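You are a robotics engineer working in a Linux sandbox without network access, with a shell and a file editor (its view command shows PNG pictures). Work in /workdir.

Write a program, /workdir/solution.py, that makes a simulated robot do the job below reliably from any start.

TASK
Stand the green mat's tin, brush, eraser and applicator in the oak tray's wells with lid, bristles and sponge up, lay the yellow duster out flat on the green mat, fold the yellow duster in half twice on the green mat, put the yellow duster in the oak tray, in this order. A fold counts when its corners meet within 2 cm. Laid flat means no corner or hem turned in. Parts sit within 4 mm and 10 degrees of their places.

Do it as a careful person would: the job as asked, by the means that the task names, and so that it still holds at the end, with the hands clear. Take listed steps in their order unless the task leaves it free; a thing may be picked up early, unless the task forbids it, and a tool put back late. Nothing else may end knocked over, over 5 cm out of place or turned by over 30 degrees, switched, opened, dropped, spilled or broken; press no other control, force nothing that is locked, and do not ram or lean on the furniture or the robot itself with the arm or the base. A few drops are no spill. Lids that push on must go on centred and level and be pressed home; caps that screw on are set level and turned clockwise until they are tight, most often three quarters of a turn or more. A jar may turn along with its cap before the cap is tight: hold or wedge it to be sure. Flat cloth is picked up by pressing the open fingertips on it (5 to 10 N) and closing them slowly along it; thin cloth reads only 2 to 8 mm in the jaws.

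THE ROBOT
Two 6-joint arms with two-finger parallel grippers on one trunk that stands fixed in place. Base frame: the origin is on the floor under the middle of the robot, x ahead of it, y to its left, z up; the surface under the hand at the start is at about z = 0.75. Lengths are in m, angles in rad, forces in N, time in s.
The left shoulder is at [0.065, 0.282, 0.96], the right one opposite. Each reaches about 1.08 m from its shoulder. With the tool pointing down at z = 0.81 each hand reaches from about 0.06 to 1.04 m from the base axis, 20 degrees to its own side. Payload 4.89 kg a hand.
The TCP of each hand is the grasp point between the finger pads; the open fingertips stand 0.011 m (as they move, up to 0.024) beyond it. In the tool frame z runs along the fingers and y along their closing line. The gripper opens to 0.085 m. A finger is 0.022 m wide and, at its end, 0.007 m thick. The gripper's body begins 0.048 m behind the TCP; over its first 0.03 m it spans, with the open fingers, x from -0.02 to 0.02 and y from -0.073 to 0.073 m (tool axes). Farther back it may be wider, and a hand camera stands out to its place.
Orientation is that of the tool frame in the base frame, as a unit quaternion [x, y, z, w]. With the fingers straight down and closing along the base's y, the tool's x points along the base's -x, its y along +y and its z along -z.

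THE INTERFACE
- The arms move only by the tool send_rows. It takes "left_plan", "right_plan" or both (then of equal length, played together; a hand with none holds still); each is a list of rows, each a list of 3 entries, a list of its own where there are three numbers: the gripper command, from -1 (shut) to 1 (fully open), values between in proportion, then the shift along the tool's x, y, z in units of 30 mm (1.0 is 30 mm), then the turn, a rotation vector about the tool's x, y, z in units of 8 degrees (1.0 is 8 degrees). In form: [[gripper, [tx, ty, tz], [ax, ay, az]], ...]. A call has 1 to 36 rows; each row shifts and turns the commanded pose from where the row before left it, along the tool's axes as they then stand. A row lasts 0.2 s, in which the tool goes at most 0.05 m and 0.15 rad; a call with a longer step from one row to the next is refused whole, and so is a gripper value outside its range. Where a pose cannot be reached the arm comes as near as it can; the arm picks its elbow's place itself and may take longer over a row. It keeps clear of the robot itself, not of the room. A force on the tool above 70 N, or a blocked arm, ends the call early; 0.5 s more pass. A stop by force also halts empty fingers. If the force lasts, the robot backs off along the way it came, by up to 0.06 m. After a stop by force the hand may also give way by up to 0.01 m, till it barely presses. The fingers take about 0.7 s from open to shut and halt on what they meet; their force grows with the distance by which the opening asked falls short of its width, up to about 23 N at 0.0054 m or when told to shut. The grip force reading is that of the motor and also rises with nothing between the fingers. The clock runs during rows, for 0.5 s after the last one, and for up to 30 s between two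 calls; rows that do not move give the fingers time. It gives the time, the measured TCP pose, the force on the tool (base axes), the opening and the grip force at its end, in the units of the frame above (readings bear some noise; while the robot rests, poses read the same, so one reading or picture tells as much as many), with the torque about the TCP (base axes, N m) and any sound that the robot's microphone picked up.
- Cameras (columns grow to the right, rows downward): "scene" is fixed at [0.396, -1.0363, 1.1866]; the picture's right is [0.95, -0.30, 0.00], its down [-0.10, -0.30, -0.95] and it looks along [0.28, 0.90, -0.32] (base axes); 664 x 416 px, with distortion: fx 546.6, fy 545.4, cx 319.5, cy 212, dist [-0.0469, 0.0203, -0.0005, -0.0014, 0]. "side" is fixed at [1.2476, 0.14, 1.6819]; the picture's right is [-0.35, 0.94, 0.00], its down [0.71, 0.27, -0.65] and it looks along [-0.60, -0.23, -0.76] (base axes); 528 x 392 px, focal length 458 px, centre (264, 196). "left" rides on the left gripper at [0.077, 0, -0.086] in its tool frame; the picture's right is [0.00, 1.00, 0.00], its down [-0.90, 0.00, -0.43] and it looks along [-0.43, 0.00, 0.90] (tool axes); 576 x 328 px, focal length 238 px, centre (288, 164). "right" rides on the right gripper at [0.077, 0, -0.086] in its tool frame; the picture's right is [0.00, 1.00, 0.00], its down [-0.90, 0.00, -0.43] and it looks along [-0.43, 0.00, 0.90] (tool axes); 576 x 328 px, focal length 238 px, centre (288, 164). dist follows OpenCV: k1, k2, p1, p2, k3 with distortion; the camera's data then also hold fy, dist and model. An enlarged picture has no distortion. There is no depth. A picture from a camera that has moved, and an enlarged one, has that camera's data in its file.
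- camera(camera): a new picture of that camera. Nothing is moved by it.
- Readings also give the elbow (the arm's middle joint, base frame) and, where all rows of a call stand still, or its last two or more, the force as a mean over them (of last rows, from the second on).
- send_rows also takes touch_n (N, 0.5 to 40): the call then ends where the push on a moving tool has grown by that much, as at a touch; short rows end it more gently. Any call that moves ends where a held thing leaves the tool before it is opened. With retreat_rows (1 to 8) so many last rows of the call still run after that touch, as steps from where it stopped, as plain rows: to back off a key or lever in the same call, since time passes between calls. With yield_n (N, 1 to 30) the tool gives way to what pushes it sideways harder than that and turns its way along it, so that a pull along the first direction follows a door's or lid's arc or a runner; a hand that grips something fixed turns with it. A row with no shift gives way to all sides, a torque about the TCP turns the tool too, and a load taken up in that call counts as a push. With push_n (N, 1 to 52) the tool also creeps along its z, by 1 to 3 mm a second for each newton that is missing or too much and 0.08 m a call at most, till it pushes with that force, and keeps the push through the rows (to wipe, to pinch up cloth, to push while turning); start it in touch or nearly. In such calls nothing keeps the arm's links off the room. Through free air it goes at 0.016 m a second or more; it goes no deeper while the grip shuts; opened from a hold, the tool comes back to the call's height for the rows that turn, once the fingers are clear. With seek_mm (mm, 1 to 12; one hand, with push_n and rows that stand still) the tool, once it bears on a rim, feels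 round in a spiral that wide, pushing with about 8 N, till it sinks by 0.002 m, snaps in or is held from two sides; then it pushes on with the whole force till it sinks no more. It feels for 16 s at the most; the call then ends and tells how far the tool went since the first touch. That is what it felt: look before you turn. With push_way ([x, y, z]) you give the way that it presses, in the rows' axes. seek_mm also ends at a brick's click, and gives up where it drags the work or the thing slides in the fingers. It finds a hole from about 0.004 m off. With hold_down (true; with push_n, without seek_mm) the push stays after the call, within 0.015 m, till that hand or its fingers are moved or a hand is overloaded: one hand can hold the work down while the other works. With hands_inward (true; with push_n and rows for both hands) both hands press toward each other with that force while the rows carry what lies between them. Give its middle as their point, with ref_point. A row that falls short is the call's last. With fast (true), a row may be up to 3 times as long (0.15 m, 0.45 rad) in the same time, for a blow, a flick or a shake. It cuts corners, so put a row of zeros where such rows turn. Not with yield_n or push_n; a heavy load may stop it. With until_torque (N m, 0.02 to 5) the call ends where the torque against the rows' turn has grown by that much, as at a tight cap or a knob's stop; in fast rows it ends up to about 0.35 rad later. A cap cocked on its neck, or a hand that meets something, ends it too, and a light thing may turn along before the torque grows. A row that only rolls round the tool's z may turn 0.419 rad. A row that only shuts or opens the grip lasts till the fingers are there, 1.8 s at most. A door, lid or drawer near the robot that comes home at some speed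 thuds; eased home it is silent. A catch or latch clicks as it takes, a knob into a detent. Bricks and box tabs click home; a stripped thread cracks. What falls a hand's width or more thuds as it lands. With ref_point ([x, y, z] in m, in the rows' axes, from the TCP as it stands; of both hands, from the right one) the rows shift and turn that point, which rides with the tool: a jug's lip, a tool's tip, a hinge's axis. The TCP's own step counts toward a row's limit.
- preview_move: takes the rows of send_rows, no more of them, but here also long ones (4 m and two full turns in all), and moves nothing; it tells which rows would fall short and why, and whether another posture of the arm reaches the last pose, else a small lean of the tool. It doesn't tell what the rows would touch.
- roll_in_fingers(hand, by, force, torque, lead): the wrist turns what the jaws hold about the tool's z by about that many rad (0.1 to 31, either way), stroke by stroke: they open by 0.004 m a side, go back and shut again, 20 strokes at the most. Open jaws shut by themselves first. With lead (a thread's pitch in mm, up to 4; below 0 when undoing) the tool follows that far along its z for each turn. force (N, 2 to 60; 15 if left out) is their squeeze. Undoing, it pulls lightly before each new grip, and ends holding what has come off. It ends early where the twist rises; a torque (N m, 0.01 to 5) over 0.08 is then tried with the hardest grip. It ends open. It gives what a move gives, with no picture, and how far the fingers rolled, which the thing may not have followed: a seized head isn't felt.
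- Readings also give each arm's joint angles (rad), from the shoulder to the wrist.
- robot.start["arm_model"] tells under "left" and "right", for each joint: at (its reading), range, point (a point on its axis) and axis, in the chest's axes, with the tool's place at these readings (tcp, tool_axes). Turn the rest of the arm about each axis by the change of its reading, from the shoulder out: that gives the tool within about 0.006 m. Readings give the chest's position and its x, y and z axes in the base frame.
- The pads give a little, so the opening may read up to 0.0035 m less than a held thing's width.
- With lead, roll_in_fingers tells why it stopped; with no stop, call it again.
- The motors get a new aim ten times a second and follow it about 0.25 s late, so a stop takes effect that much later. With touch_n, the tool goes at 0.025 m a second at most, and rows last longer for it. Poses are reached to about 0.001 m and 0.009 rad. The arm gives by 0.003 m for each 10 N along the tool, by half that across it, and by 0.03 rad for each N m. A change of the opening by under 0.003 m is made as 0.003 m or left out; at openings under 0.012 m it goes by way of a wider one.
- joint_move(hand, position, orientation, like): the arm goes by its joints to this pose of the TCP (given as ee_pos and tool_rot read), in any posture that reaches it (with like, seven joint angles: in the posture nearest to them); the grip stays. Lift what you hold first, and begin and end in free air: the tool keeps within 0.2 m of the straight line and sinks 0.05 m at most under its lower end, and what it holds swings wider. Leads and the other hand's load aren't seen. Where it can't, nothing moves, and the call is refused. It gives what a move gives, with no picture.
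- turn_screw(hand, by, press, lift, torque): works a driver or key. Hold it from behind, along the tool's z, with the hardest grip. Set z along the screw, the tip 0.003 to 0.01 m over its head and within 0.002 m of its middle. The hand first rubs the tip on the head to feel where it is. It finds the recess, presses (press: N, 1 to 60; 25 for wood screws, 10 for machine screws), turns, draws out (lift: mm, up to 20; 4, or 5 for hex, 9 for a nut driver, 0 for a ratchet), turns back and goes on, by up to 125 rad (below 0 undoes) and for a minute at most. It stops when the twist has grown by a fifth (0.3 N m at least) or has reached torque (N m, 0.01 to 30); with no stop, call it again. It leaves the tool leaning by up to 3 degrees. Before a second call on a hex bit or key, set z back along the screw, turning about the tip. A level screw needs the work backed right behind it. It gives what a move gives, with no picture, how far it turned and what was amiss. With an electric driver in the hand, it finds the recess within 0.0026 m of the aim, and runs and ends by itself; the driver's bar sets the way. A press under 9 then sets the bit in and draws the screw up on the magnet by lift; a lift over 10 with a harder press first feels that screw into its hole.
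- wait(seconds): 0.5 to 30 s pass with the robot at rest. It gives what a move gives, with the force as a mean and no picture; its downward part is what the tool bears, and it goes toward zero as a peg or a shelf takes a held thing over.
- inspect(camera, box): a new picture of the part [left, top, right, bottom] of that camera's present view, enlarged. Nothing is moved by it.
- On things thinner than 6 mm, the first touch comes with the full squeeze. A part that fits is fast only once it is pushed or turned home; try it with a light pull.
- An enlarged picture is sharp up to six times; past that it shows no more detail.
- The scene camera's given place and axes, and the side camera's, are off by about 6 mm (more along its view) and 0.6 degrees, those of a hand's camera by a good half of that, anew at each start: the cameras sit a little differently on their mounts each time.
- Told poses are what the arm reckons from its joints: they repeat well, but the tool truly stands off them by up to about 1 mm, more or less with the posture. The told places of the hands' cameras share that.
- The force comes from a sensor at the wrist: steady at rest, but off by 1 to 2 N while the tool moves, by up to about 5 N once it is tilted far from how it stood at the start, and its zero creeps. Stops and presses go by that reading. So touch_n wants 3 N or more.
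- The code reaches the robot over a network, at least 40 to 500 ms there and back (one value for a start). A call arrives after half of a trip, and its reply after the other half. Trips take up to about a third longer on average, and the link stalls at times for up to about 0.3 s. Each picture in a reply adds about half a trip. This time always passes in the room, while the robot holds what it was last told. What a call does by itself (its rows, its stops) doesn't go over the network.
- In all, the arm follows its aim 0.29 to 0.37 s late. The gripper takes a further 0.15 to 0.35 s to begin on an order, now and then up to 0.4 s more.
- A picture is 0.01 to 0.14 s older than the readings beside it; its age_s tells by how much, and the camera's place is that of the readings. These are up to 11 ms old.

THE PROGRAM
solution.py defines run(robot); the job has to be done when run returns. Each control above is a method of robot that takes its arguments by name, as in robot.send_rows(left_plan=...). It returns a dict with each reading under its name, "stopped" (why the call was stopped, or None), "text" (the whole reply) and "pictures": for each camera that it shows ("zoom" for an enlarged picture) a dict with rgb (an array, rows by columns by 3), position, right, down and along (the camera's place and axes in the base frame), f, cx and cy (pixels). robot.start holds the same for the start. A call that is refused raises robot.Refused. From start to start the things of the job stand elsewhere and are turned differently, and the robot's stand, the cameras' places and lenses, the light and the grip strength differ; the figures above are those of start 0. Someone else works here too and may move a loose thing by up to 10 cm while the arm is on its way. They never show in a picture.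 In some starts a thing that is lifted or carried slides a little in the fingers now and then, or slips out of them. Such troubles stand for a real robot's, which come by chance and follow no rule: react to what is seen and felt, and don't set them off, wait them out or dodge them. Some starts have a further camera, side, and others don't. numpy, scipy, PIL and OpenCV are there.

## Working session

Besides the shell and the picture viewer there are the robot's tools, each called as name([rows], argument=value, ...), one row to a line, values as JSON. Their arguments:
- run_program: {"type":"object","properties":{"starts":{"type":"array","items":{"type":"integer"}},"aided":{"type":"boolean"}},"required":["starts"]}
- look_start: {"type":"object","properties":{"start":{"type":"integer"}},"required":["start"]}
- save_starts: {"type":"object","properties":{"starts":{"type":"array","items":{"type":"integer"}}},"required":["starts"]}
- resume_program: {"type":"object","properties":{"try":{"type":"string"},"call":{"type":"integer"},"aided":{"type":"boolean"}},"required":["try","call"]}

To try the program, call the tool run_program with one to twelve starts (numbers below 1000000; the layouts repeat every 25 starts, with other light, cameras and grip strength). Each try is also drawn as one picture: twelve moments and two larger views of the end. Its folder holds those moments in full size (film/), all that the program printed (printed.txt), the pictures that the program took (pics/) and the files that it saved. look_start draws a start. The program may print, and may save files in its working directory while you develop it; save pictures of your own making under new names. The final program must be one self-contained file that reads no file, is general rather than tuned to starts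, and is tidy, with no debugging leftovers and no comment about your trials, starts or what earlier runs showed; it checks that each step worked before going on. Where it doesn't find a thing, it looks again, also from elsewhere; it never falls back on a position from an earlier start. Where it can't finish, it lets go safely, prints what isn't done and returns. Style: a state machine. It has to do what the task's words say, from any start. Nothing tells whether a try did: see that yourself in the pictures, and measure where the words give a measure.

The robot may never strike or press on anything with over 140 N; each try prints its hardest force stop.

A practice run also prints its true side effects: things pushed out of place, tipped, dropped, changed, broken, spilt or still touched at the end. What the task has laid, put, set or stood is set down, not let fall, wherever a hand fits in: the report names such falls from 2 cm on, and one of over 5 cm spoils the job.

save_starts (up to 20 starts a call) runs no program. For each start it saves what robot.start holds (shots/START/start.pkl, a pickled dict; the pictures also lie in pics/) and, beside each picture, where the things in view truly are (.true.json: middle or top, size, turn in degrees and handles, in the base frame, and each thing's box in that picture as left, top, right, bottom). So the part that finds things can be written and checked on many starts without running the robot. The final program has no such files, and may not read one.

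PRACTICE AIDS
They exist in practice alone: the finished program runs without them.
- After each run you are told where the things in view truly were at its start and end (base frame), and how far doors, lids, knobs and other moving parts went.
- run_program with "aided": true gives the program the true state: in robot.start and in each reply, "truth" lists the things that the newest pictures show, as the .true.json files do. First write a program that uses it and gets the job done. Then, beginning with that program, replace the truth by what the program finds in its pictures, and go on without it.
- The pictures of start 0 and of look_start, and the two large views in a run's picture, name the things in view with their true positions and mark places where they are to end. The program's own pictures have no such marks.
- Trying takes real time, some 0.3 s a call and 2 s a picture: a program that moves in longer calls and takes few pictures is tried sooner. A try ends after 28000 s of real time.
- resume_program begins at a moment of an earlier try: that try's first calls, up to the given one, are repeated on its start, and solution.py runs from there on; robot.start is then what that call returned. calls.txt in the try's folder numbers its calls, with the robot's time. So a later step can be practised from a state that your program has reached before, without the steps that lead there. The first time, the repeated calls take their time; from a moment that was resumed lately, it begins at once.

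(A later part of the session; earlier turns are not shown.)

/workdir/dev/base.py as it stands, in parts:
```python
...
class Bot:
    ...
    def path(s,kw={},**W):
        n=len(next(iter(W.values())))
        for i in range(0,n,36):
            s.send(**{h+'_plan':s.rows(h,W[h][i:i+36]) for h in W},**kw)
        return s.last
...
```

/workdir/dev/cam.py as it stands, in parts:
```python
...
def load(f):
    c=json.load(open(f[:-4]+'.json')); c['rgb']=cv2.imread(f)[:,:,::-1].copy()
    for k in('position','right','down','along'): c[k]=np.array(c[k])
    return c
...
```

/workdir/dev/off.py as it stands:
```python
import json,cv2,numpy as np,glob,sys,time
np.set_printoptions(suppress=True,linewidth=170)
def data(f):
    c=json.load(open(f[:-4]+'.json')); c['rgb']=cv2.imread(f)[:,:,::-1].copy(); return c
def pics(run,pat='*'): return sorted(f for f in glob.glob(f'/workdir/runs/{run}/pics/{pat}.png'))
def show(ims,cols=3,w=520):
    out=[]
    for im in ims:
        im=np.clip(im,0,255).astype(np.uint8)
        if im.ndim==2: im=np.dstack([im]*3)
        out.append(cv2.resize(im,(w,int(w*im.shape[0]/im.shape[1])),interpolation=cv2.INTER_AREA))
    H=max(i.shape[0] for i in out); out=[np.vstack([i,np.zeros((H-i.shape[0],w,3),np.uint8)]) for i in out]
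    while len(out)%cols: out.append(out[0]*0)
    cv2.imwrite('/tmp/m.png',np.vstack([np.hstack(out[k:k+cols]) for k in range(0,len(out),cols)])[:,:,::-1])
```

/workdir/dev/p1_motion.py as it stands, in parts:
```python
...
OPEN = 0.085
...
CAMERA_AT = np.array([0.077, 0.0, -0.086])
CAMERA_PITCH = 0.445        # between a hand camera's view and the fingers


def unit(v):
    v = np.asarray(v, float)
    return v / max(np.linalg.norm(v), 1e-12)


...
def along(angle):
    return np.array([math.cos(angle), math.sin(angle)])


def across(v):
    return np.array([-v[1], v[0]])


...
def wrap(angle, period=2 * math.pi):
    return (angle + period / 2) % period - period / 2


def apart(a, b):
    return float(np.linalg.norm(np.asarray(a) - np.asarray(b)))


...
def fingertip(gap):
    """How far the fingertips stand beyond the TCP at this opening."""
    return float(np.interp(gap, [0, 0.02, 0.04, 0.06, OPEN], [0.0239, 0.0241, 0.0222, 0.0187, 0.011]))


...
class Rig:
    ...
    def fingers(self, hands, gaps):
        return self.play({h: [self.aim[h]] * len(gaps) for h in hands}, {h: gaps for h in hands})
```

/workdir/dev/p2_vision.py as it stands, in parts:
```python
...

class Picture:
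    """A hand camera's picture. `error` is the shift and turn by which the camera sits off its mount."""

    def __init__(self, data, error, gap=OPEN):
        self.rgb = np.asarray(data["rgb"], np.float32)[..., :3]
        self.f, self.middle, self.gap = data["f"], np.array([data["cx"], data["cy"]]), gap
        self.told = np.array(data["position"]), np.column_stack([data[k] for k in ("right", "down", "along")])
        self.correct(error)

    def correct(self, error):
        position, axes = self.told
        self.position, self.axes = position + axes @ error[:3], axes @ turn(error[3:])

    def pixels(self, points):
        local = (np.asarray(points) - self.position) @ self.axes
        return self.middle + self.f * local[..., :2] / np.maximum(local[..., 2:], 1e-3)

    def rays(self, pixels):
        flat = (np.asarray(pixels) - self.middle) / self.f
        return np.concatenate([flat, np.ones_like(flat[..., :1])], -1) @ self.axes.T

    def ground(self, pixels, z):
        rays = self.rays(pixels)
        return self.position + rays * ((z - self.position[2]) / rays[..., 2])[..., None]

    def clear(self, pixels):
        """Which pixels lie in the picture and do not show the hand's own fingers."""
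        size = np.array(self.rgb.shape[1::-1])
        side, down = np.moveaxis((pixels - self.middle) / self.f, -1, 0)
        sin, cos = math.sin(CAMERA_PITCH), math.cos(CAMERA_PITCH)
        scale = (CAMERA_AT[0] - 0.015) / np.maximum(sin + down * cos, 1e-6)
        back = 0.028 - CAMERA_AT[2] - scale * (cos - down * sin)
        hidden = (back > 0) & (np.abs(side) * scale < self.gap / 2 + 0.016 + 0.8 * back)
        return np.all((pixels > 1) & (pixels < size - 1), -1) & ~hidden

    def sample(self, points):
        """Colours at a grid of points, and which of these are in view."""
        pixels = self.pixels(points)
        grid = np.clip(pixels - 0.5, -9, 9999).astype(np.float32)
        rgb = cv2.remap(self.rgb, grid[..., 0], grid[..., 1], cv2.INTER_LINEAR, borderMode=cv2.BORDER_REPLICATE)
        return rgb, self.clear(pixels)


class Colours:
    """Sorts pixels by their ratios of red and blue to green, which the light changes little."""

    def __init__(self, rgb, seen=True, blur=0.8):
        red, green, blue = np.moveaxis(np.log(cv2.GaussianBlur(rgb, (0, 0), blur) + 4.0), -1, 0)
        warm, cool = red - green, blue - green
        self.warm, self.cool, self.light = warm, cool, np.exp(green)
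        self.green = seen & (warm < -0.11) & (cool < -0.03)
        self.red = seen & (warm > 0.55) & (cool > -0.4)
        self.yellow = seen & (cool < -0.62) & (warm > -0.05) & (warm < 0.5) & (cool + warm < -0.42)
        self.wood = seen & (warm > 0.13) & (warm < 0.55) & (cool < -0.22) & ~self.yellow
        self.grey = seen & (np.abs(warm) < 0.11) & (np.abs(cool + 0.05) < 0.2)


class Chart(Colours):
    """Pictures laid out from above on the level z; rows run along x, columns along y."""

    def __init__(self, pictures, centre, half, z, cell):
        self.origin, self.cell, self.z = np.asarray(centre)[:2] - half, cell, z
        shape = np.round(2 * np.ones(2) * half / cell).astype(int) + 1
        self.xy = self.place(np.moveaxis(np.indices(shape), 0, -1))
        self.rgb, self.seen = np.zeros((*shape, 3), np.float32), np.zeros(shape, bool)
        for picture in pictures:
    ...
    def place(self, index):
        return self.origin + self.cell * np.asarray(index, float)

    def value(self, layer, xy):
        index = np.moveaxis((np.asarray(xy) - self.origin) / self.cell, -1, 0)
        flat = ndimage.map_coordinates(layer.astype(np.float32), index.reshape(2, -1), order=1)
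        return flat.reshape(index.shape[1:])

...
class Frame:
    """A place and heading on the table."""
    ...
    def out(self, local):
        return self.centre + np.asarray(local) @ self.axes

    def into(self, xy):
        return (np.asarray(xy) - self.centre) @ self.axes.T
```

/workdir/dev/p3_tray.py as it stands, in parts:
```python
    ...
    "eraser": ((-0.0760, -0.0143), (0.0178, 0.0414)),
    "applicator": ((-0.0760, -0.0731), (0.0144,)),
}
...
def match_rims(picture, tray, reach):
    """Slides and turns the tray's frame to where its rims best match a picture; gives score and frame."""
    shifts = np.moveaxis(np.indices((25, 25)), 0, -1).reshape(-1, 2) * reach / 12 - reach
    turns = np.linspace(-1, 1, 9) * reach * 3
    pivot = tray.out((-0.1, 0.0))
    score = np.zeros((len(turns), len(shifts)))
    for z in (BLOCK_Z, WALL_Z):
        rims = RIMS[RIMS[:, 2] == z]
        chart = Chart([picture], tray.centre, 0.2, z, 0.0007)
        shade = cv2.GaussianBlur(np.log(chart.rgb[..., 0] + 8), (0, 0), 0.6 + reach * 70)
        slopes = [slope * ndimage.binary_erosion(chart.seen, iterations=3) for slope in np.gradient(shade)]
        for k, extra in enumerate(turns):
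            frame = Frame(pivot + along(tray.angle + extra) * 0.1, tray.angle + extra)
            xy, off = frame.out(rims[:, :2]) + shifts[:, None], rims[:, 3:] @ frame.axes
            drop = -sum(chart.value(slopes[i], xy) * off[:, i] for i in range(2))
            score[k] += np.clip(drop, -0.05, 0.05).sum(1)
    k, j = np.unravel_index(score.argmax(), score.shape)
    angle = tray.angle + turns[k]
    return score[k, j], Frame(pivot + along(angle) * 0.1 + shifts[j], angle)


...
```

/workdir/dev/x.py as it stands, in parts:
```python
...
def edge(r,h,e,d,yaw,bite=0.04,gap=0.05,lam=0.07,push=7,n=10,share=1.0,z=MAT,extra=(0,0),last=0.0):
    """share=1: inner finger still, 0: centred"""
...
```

View /tmp/m.png

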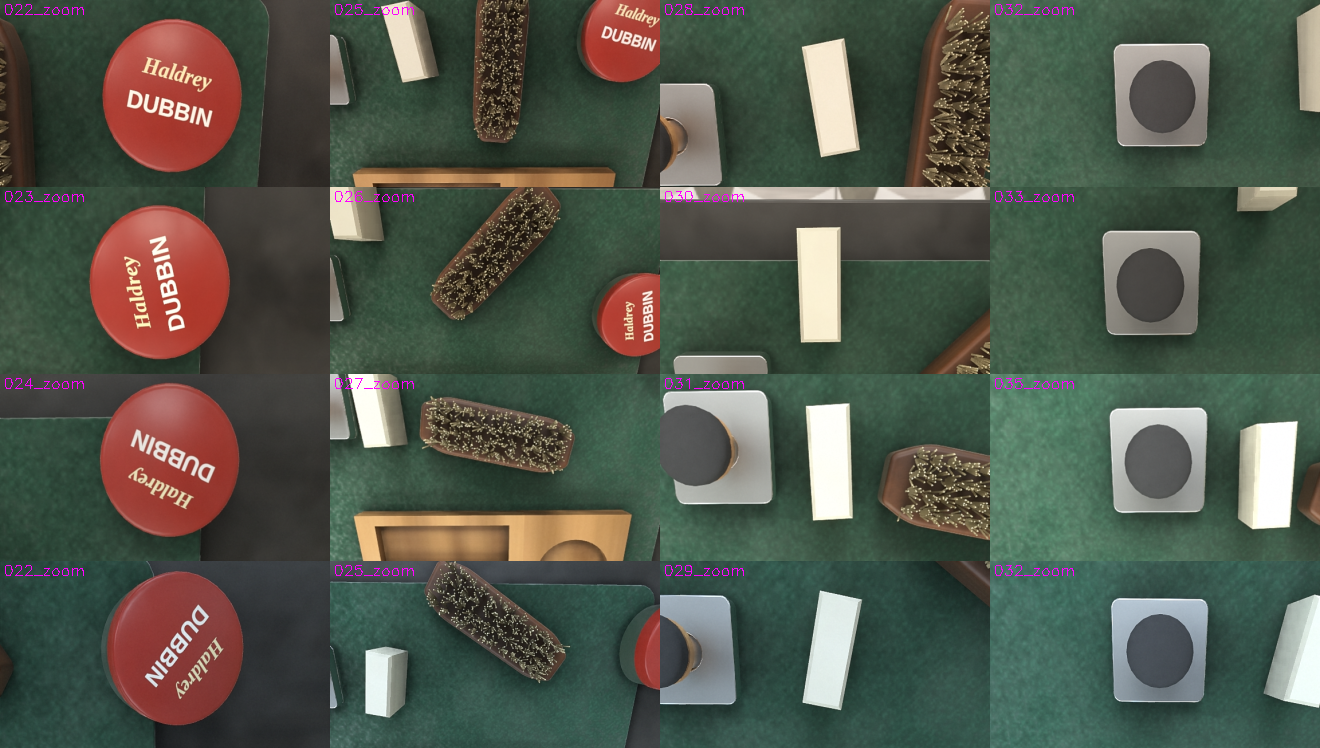

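```bash
cd /workdir
python3 - <<'E'
s=open('dev/p2_vision.py').read()
a=s.index('class Picture:'); b=s.index('    def correct(')
s=s[:a]+'''class Picture:
    """A hand camera's picture. `error` is the shift and turn by which the camera sits off its mount."""

    def __init__(self, data, error, balance=1.0, gap=OPEN):
        self.rgb = np.asarray(data["rgb"], np.float32)[..., :3] * np.float32(balance)
        self.f, self.middle = data["f"], np.array([data["cx"], data["cy"]])
        self.told = np.array(data["position"]), np.column_stack([data[k] for k in ("right", "down", "along")])
        self.correct(error)
        self.free = np.zeros(self.rgb.shape[:2], np.uint8)
        self.free[1:-1, 1:-1] = 1
        tip, inner = fingertip(gap) + 0.005, gap / 2 - 0.005
        pad = [(x, y, z) for x in (-0.016, 0.016) for y in (inner, inner + 0.023) for z in (tip, tip - 0.045)]
        link = [(x, y, z) for x in (-0.02, 0.02) for y, z in ((inner + 0.036, tip - 0.033), (0.085, -0.045))]
        for side in (-1, 1):
            for part in (pad, link + pad[1::2]):
                local = (np.array(part) * [1, side, 1] - CAMERA_AT) @ CAMERA_AXES
                corners = np.int32(self.middle + self.f * local[:, :2] / local[:, 2:])
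                cv2.fillConvexPoly(self.free, cv2.convexHull(corners), 0)

'''+s[b:]
a=s.index('    def clear('); b=s.index('class Colours:')
s=s[:a]+'''    def sample(self, points):
        """Colours at a grid of points, and which of these are in view, past the fingers."""
        columns, rows = np.moveaxis(np.clip(self.pixels(points) - 0.5, -9, 9999).astype(np.float32), -1, 0)
        return (cv2.remap(self.rgb, columns, rows, cv2.INTER_LINEAR, borderMode=cv2.BORDER_REPLICATE),
                cv2.remap(self.free, columns, rows, cv2.INTER_NEAREST) > 0)


def white_balance(rgb):
    """Channel gains that make a room's commonest tint, that of its table, walls and floor, grey."""
    level = np.log(cv2.blur(rgb, (5, 5))[:200:3, ::3].reshape(-1, 3) + 4.0)
    tints, tint = level - level[:, 1:2], np.zeros(3)
    for window in (0.25, 0.15, 0.1, 0.1):
        tint = np.median(tints[np.abs(tints - tint).max(1) < window], 0)
    return np.exp(-tint)


'''+s[b:]
a=s.index('        self.green = '); b=s.index('class Chart(')
s=s[:a]+'''        self.green = seen & (warm < -0.11) & (cool < 0.0)
        self.red = seen & (warm > 0.55) & (cool > -0.35)
        self.yellow = seen & (cool < -0.58) & (warm > -0.05) & (warm < 0.5) & (cool + warm < -0.4)
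        self.wood = seen & (warm > 0.11) & (warm < 0.55) & (cool < -0.18) & ~self.yellow
        grey = seen & (warm > -0.11) & (warm < 0.16) & (np.abs(cool + 0.05) < 0.2)
        usual = np.median(self.light[self.green]) if self.green.sum() > 200 else 80.0
        self.pale = grey & (self.light > min(1.6 * usual, 200))
        self.dark = grey & (warm < 0.09) & (cool > -0.12) & (self.light < 1.25 * usual)
        self.brown = seen & (warm > 0.0) & (warm - cool > 0.17) & ~self.red & ~self.pale


'''+s[b:]
open('dev/p2_vision.py','w').write(s)
s=open('dev/p1_motion.py').read()
s=s.replace("CAMERA_PITCH = 0.445        # between a hand camera's view and the fingers\n","CAMERA_AXES = Rotation.from_euler(\"zy\", [math.pi / 2, -0.445]).as_matrix()   # right, down, along\nCAMERA_PITCH = 0.445  # build: drop\n")
open('dev/p1_motion.py','w').write(s)
E
cat > dev/p3_shapes.py <<'E'
from p2_vision import *  # build: drop


# ---------------------------------------------------------------- the mat, the tray and the kit

TABLE_Z, MAT_Z = 0.750, 0.759
FLOOR_Z, BLOCK_Z, WALL_Z = MAT_Z + 0.006, MAT_Z + 0.018, MAT_Z + 0.030
BLOCK_END = -0.054          # in the tray's frame: the wells lie before this, the compartment behind
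COMPARTMENT = np.array([0.046, 0.0])


def line_edge(start, end, z, margin=0.003):
    """Points on a level edge: x, y, z, then the direction to the left of its run."""
    start, end = np.array(start), np.array(end)
    way, length = unit(end - start), apart(start, end)
    return [[*(start + way * s), z, *across(way)]
            for s in np.linspace(margin, length - margin, max(5, round(length / 0.004)))]


class Shape:
    """A disc (size: diameter) or a rectangle (size: length, width) of one colour, at the level z."""

    def __init__(self, size, z, colour=None, contrast=(1, 0, 0), blunt=0.003):
        self.size, self.z, self.colour, self.contrast = np.array(size), z, colour, np.float32(contrast)
        self.round = len(size) == 1
        if self.round:
            ways = [along(a) for a in np.linspace(0, 2 * math.pi, max(24, round(size[0] * 800)), endpoint=False)]
            self.edge = np.array([[*(way * size[0] / 2), z, *way] for way in ways])
        else:
            box = np.array([[-1, -1], [-1, 1], [1, 1], [1, -1]]) * self.size / 2
            self.edge = np.vstack([line_edge(box[k - 1], box[k], z, blunt) for k in range(4)])

    def beyond(self, local):
        """How far points of the shape's own frame lie outside it."""
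        if self.round:
            return np.linalg.norm(local, axis=-1) - self.size[0] / 2
        over = np.abs(local) - self.size / 2
        return np.linalg.norm(np.maximum(over, 0), axis=-1) + np.minimum(over.max(-1), 0)

    def matches(self, chart, ring, step=6):
        """Scores and frames, best first, where the shape covers its colour and has none round it."""
        colour = np.where(chart.seen, 2.0 * getattr(chart, self.colour) - 1.0, 0.0).astype(np.float32)
        half = math.ceil((np.linalg.norm(self.size) / 2 + ring) / chart.cell)
        offsets = (np.moveaxis(np.indices((2 * half + 1,) * 2), 0, -1) - half) * chart.cell
        angles, fits = np.radians([0] if self.round else np.arange(-90, 90, step)), []
        for angle in angles:
            beyond = self.beyond(Frame((0, 0), angle).into(offsets))
            inside, outside = beyond < 0, (beyond > 0) & (beyond < ring)
            pattern = np.float32(inside / inside.sum() - outside / outside.sum()) / 2
            fits.append(cv2.filter2D(colour, -1, pattern, borderType=cv2.BORDER_CONSTANT))
        best = np.max(fits, 0)
        peaks = np.argwhere((best == ndimage.maximum_filter(best, half)) & (best > 0.3))
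        return sorted(((float(best[i, j]), Frame(chart.place((i, j)), angles[np.argmax([f[i, j] for f in fits])]))
                       for i, j in peaks), key=lambda match: -match[0])


class Item:
    """A piece of the kit: how it looks from above, where its well is, and how it is held."""

    def __init__(self, shape, height, tips, well, clearance):
        self.shape, self.height = shape, height
        self.tips = tips                    # how far above its foot the fingertips hold it
        self.well = Frame(well, math.pi / 2)
        self.hole = Shape(clearance, BLOCK_Z)


MAT = Shape((0.44, 0.70), MAT_Z, "green")
TRAY = Shape((0.292, 0.206), BLOCK_Z + 0.006, "wood")
ITEMS = {
    "tin": Item(Shape((0.056,), MAT_Z + 0.026, "red", (1, -1, 0)), 0.029, 0.015, (-0.0980, 0.0640), (0.0575,)),
    "brush": Item(Shape((0.100, 0.033), MAT_Z + 0.016, "brown", (1, -1, 0), 0.011),
                  0.041, 0.0145, (-0.1208, -0.0381), (0.1014, 0.0340)),
    "eraser": Item(Shape((0.040, 0.016), MAT_Z + 0.044, "pale", (1, 0, 0)),
                   0.045, 0.028, (-0.0760, -0.0143), (0.0414, 0.0178)),
    "applicator": Item(Shape((0.025,), MAT_Z + 0.064, "dark", (-1, 0, 0)),
                       0.063, 0.038, (-0.0760, -0.0731), (0.0144,)),
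}


def tray_rims():
    """The tray's top edges, each point with the direction off the top face."""
    rims = [np.column_stack([item.well.out(item.hole.edge[:, :2]), item.hole.edge[:, 2],
                             -item.hole.edge[:, 3:] @ item.well.axes]) for item in ITEMS.values()]
    x, y = TRAY.size / 2
    for z, way in ((BLOCK_Z, [(BLOCK_END - 0.008, -y), (-x, -y), (-x, y), (BLOCK_END - 0.008, y)]),
                   (WALL_Z, [(BLOCK_END, y), (x, y), (x, -y), (BLOCK_END, -y)])):
        rims += [line_edge(start, end, z) for start, end in zip(way, way[1:])]
    return np.vstack(rims)


RIMS = tray_rims()


def match_rims(picture, tray, reach):
    """Slides and turns the tray's frame to where its rims best match a picture; gives score and frame."""
    shifts = np.moveaxis(np.indices((25, 25)), 0, -1).reshape(-1, 2) * reach / 12 - reach
    turns = np.linspace(-1, 1, 9) * reach * 3
    pivot = tray.out((-0.1, 0.0))
    score = np.zeros((len(turns), len(shifts)))
    for z in (BLOCK_Z, WALL_Z):
        rims = RIMS[RIMS[:, 2] == z]
        chart = Chart([picture], tray.centre, 0.2, z, 0.0007)
        shade = cv2.GaussianBlur(np.log(chart.rgb[..., 0] + 8), (0, 0), 0.6 + reach * 70)
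        slopes = [slope * ndimage.binary_erosion(chart.seen, iterations=3) for slope in np.gradient(shade)]
        for k, extra in enumerate(turns):
            frame = Frame(pivot + along(tray.angle + extra) * 0.1, tray.angle + extra)
            xy, off = frame.out(rims[:, :2]) + shifts[:, None], rims[:, 3:] @ frame.axes
            drop = -sum(chart.value(slopes[i], xy) * off[:, i] for i in range(2))
            score[k] += np.clip(drop, -0.05, 0.05).sum(1)
    k, j = np.unravel_index(score.argmax(), score.shape)
    angle = tray.angle + turns[k]
    return score[k, j], Frame(pivot + along(angle) * 0.1 + shifts[j], angle)


def trace(picture, edge, frame, reach, contrast):
    """The points of an edge that a picture shows within `reach` of their places, and their pixels."""
    steps = np.arange(-reach - 0.0008, reach + 0.00081, 0.0001)
    xy, off = frame.out(edge[:, :2]), edge[:, 3:] @ frame.axes
    colour, seen = 20.0, True
    for aside in (-0.0012, -0.0006, 0.0, 0.0006, 0.0012):
        line = (xy + aside * off[:, ::-1] * [-1, 1])[:, None] + steps[:, None] * off[:, None]
        rgb, clear = picture.sample(np.dstack([line, edge[:, 2:3] + 0 * steps]))
        colour, seen = colour + rgb, seen & clear.all(1)
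    shade = colour @ contrast / colour.max(1)[:, :1]
    drop = -ndimage.gaussian_filter1d(shade, 3.0, axis=1, order=1)[:, 8:-8]
    peak = drop.argmax(1)
    good = seen & (drop.max(1) > 0.008) & (peak > 0) & (peak < drop.shape[1] - 1)
    found = np.column_stack([xy + steps[peak + 8, None] * off, edge[:, 2]])
    return edge[good], picture.pixels(found[good])


def fit_edges(pictures, frames, edge, contrast, extra, scale):
    """Fits a frame to an edge that pictures show near `frames`; gives it, `extra` and the share that agrees.

    `extra` is fitted along, and expected to be of the size `scale`: one value is the height by
    which the edge stands higher than given, six are the camera's error.
    """
    def misses(values):
        frame, found = Frame(values[:2], values[2]), []
        for picture, (points, pixels) in zip(pictures, traces):
            if len(extra) == 6:
                picture.correct(values[3:])
            seen = picture.ground(pixels, points[:, 2] + (values[3] if len(extra) == 1 else 0.0))
            found.append(((frame.into(seen[:, :2]) - points[:, :2]) * points[:, 3:]).sum(1))
        return np.concatenate([*found, values[3:] / scale * 0.0002, [(values[2] - first[2]) * 1e-4]])

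    values = first = np.array([*frames[0].centre, frames[0].angle, *extra])
    for reach in (0.003, 0.002, 0.001):
        raised = edge + np.array([0, 0, values[3] if len(extra) == 1 else 0.0, 0, 0])
        traces = [trace(picture, raised, frame, reach, contrast) for picture, frame in zip(pictures, frames)]
        traces = [(points - (raised - edge)[0], pixels) for points, pixels in traces]
        if sum(len(points) for points, _ in traces) < 12:
            return frames[0], extra, 0.0
        values = optimize.least_squares(misses, values, loss="cauchy", f_scale=reach / 4, x_scale=0.001).x
        frames = [Frame(values[:2], values[2])] * len(pictures)
    agreeing = (np.abs(misses(values)[:-len(extra) - 1]) < 0.0006).sum()
    return frames[0], values[3:], agreeing / (len(edge) * len(pictures))


def fit_tray(pictures, tray, reach, error=()):
    frames = [match_rims(picture, tray, reach)[1] for picture in pictures]
    return fit_edges(pictures, frames, RIMS, TRAY.contrast, error, np.repeat([0.004, 0.008], len(error) // 2))


def spot_tray(pictures):
    """The tray's rough frame in wide pictures, with x from the wells to the compartment, or None."""
    found = TRAY.matches(Chart(pictures, (0.8, 0.0), np.array([0.44, 0.72]), TRAY.z, 0.004), 0.02, 3)
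    if not found or found[0][0] < 0.55:
        return None
    ends = [Frame(found[0][1].centre, found[0][1].angle + half_turn) for half_turn in (0.0, math.pi)]
    return max((match_rims(picture, end, 0.02) for picture in pictures for end in ends), key=lambda m: m[0])[1]


def spot_mat(pictures):
    found = MAT.matches(Chart(pictures, (0.8, -0.15), np.array([0.44, 0.72]), MAT.z, 0.005), 0.02, 2)
    return found[0][1] if found else None
E
rm dev/p3_tray.py
cat > /tmp/t2.py <<'E'
import sys; sys.path.insert(0,'/workdir/dev')
from p3_shapes import *; from off import *
Z=np.zeros(6); ims=[]
print(CAMERA_AXES.round(2))
import pickle
for run,m in [('034_start0',(.7,-.19)),('034_start1',(.85,-.09)),('034_start6',(.75,-.24)),('034_start14',(.75,-.19))]:
    T=pickle.load(open(f'runs/{run}/data.pkl','rb'))['truth']
    over=[]
    for f in pics(run,'00[23]_*'):
        d=data(f); b=white_balance(np.float32(d['rgb'])); over.append(Picture(d,Z,b))
    t=time.time(); tray=spot_tray(over); mat=spot_mat(over); print(run,(tray.centre-m-[.062,.215]).round(4),round(tray.angle,3),(mat.centre-m).round(3),round(mat.angle,3),round(time.time()-t,1))
    b=white_balance(np.float32(data(pics(run,'002_*')[0])['rgb']))
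    for (name,item),key,f in zip(ITEMS.items(),('red dubbin tin','goat-hair buffing brush','suede eraser','sponge-tipped applicator'),pics(run,'*zoom')[1:5]):
        c=np.array(T[key]['centre'][:2]); sh=item.shape
        ch=Chart(over,np.array(m)+[-.1,.15],np.array([.2,.35]),sh.z,0.002)
        print('  ',name,[(round(s,2),((fr.centre-c)*1000).round().tolist()) for s,fr in sh.matches(ch,0.008,12)[:3]])
        p=Picture(data(f),Z,b); ch=Chart([p],c,0.08,sh.z,0.001); ms=sh.matches(ch,0.005,4)
        fr,e,sh_=fit_edges([p],[ms[0][1]],sh.edge,sh.contrast,[0.0],0.02)
        print('       zoom',round(ms[0][0],2),((fr.centre-c)*1000).round(1),round(math.degrees(wrap(fr.angle-math.radians(T[key]['yaw']),math.pi)),1),(np.array(e)*1000).round(1),round(sh_,2))
    chart = Chart(over, (0.75, 0.0), np.array([0.3, 0.6]), BLOCK_Z + 0.006, 0.002)
    ims.append(chart.rgb*chart.seen[...,None])
    k=np.zeros_like(chart.rgb)
    for m,c in ((chart.green,(0,160,0)),(chart.brown,(90,40,10)),(chart.wood,(160,100,50)),(chart.yellow,(255,255,0)),(chart.red,(255,0,0)),(chart.dark,(90,90,90)),(chart.pale,(255,255,255))): k[m]=c
    ims.append(k)
show(ims,2,600)
E
python3 /tmp/t2.py
```

```text
[[ 0.   -0.9  -0.43]
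 [ 1.    0.    0.  ]
 [ 0.   -0.43  0.9 ]]
034_start0 [0.0015 0.0048] -0.007 [-0.125 -0.135] -1.571 2.0
   tin [(0.46, [3.0, 4.0])]
       zoom 0.75 [2.2 2.6] -84.9 [-1.] 1.0
   brush [(0.51, [90.0, 51.0]), (0.5, [90.0, -63.0]), (0.49, [4.0, 9.0])]
       zoom 0.74 [3.1 2.6] 0.1 [2.2] 0.8
   eraser [(0.8, [3.0, 6.0]), (0.5, [257.0, 234.0]), (0.42, [-3.0, -44.0])]
       zoom 0.92 [2.6 2.7] -0.1 [-2.9] 1.0
   applicator [(0.83, [2.0, 12.0]), (0.66, [-8.0, 116.0]), (0.49, [-26.0, 328.0])]
       zoom 0.92 [2.6 2.6] 90.0 [-5.6] 1.0Traceback (most recent call last):
  File "/tmp/t2.py", line 7, in <module>
    T=pickle.load(open(f'runs/{run}/data.pkl','rb'))['truth']
                  ~~~~^^^^^^^^^^^^^^^^^^^^^^^^^^^^^
FileNotFoundError: [Errno 2] No such file or directory: 'runs/034_start1/data.pkl'
```

View /tmp/m.png

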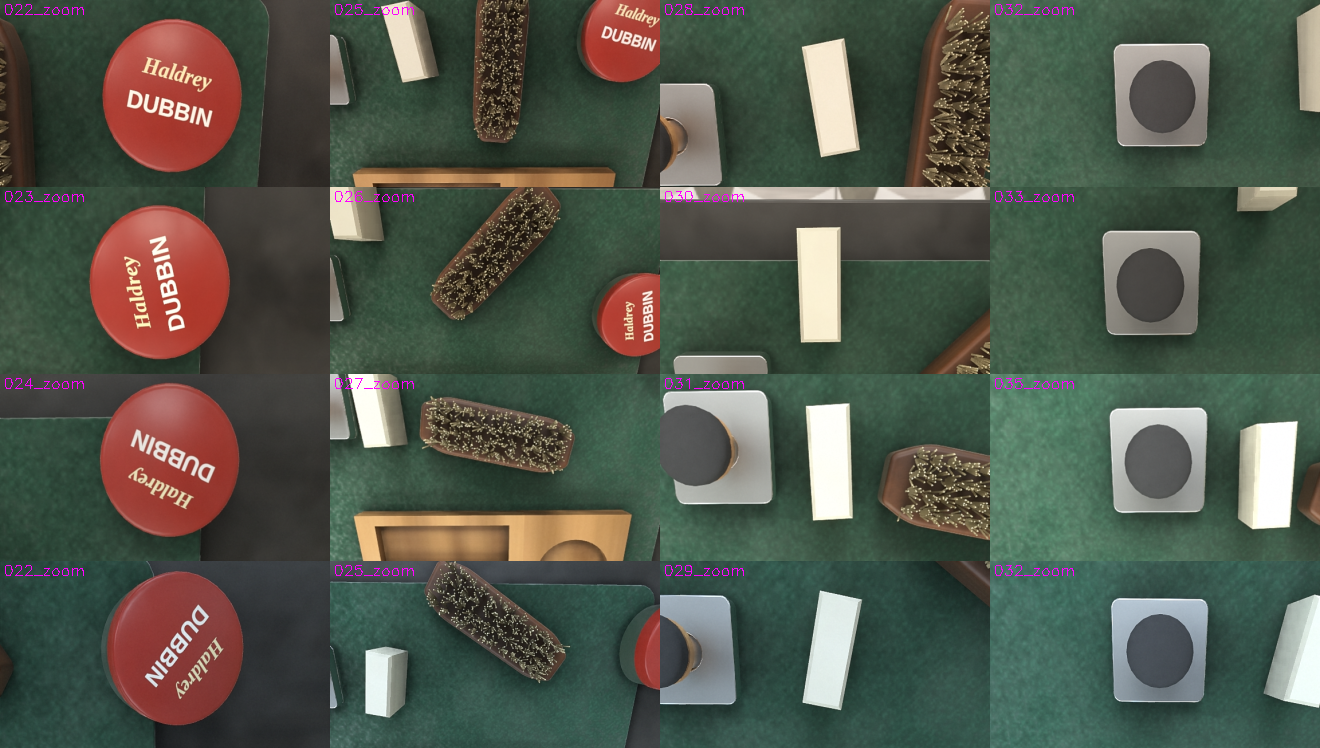

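```bash
cd /workdir; cat >> dev/off.py <<'E'
def truth(s):
    T={}
    for f in glob.glob(f'/workdir/shots/{s%25}/pics/*.true.json'):
        for t in json.load(open(f))['things']:
            if 'centre' in t: T[t['name']]=t
            elif t['name']=='oak tray' and 'top' in t: T['m']=np.array(t['top'][:2])-[.108,.215]
    return T
KEYS=dict(tin='red dubbin tin',brush='goat-hair buffing brush',eraser='suede eraser',applicator='sponge-tipped applicator')
E
sed -i "s|T=pickle.load.*|T=truth(int(run[9:]))|" /tmp/t2.py; python3 /tmp/t2.py; ls runs/034_start1 | head; tail -3 runs/034_start1/printed.txt
```

```text
[[ 0.   -0.9  -0.43]
 [ 1.    0.    0.  ]
 [ 0.   -0.43  0.9 ]]
034_start0 [0.0015 0.0048] -0.007 [-0.125 -0.135] -1.571 1.8
   tin [(0.46, [3.0, 4.0])]
       zoom 0.75 [2.2 2.6] -84.9 [-1.] 1.0
   brush [(0.51, [90.0, 51.0]), (0.5, [90.0, -63.0]), (0.49, [4.0, 9.0])]
       zoom 0.74 [3.1 2.6] 0.1 [2.2] 0.8
   eraser [(0.8, [3.0, 6.0]), (0.5, [257.0, 234.0]), (0.42, [-3.0, -44.0])]
       zoom 0.92 [2.6 2.7] -0.1 [-2.9] 1.0
   applicator [(0.83, [2.0, 12.0]), (0.66, [-8.0, 116.0]), (0.49, [-26.0, 328.0])]
       zoom 0.92 [2.6 2.6] 90.0 [-5.6] 1.0
034_start1 [ 0.0053 -0.0027] 0.0 [ 0.005 -0.045] 0.0 1.8
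   tin [(0.66, [1.0, -1.0])]
       zoom 0.75 [ 1.9 -2.4] -5.6 [0.4] 1.0
   brush [(0.82, [4.0, -4.0]), (0.51, [2.0, 256.0]), (0.51, [108.0, 42.0])]
       zoom 0.79 [ 2.2 -2.4] 0.6 [6.6] 0.83
   eraser [(0.84, [1.0, -3.0]), (0.67, [-79.0, 171.0]), (0.57, [-81.0, 85.0])]
       zoom 0.95 [ 1.9 -2.2] 0.0 [0.5] 1.0
   applicator [(0.86, [2.0, -2.0]), (0.52, [-28.0, 36.0]), (0.5, [-30.0, 16.0])]
       zoom 0.96 [ 1.5 -2. ] -90.0 [-2.] 1.0
034_start6 [-0.003   0.0078] 0.015 [ 0.   -0.04] 0.0 1.8
   tin [(0.64, [-3.0, 5.0])]
       zoom 0.73 [-1.3  1.4] -69.8 [0.4] 1.0
   brush [(0.6, [-5.0, -7.0]), (0.5, [61.0, 61.0]), (0.5, [63.0, -55.0])]
       zoom 0.84 [-1.2  1.3] 0.5 [5.2] 0.91
   eraser [(0.86, [-2.0, 4.0])]
       zoom 0.93 [-1.2  1.5] 0.0 [-1.1] 1.0
   applicator [(0.79, [-2.0, 10.0]), (0.79, [0.0, 8.0]), (0.52, [-14.0, 96.0])]
       zoom 0.89 [-1.   0.9] -89.9 [-4.5] 1.0
034_start14 [-0.0035  0.0008] -0.007 [ 0.    -0.085] 0.0 1.7
   tin [(0.72, [-1.0, 5.0])]
       zoom 0.79 [-0.8  3.8] 53.3 [-5.] 1.0
   brush [(0.67, [-2.0, 2.0]), (0.51, [118.0, -80.0]), (0.49, [120.0, 34.0])]
       zoom 0.84 [-0.7  1.9] -0.5 [4.5] 0.88
   eraser [(0.82, [-4.0, 3.0])]
       zoom 0.96 [-0.6  1.9] -0.4 [-2.] 1.0
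   applicator [(0.78, [-4.0, 8.0]), (0.52, [-8.0, 52.0]), (0.44, [-76.0, 172.0])]
       zoom 0.9 [-0.7  1.7] -90.0 [-4.7] 1.0
calls.txt
film
film.png
log.txt
pics
printed.txt
solution.py
Refused: -266 is not a number from 0 to 328
```

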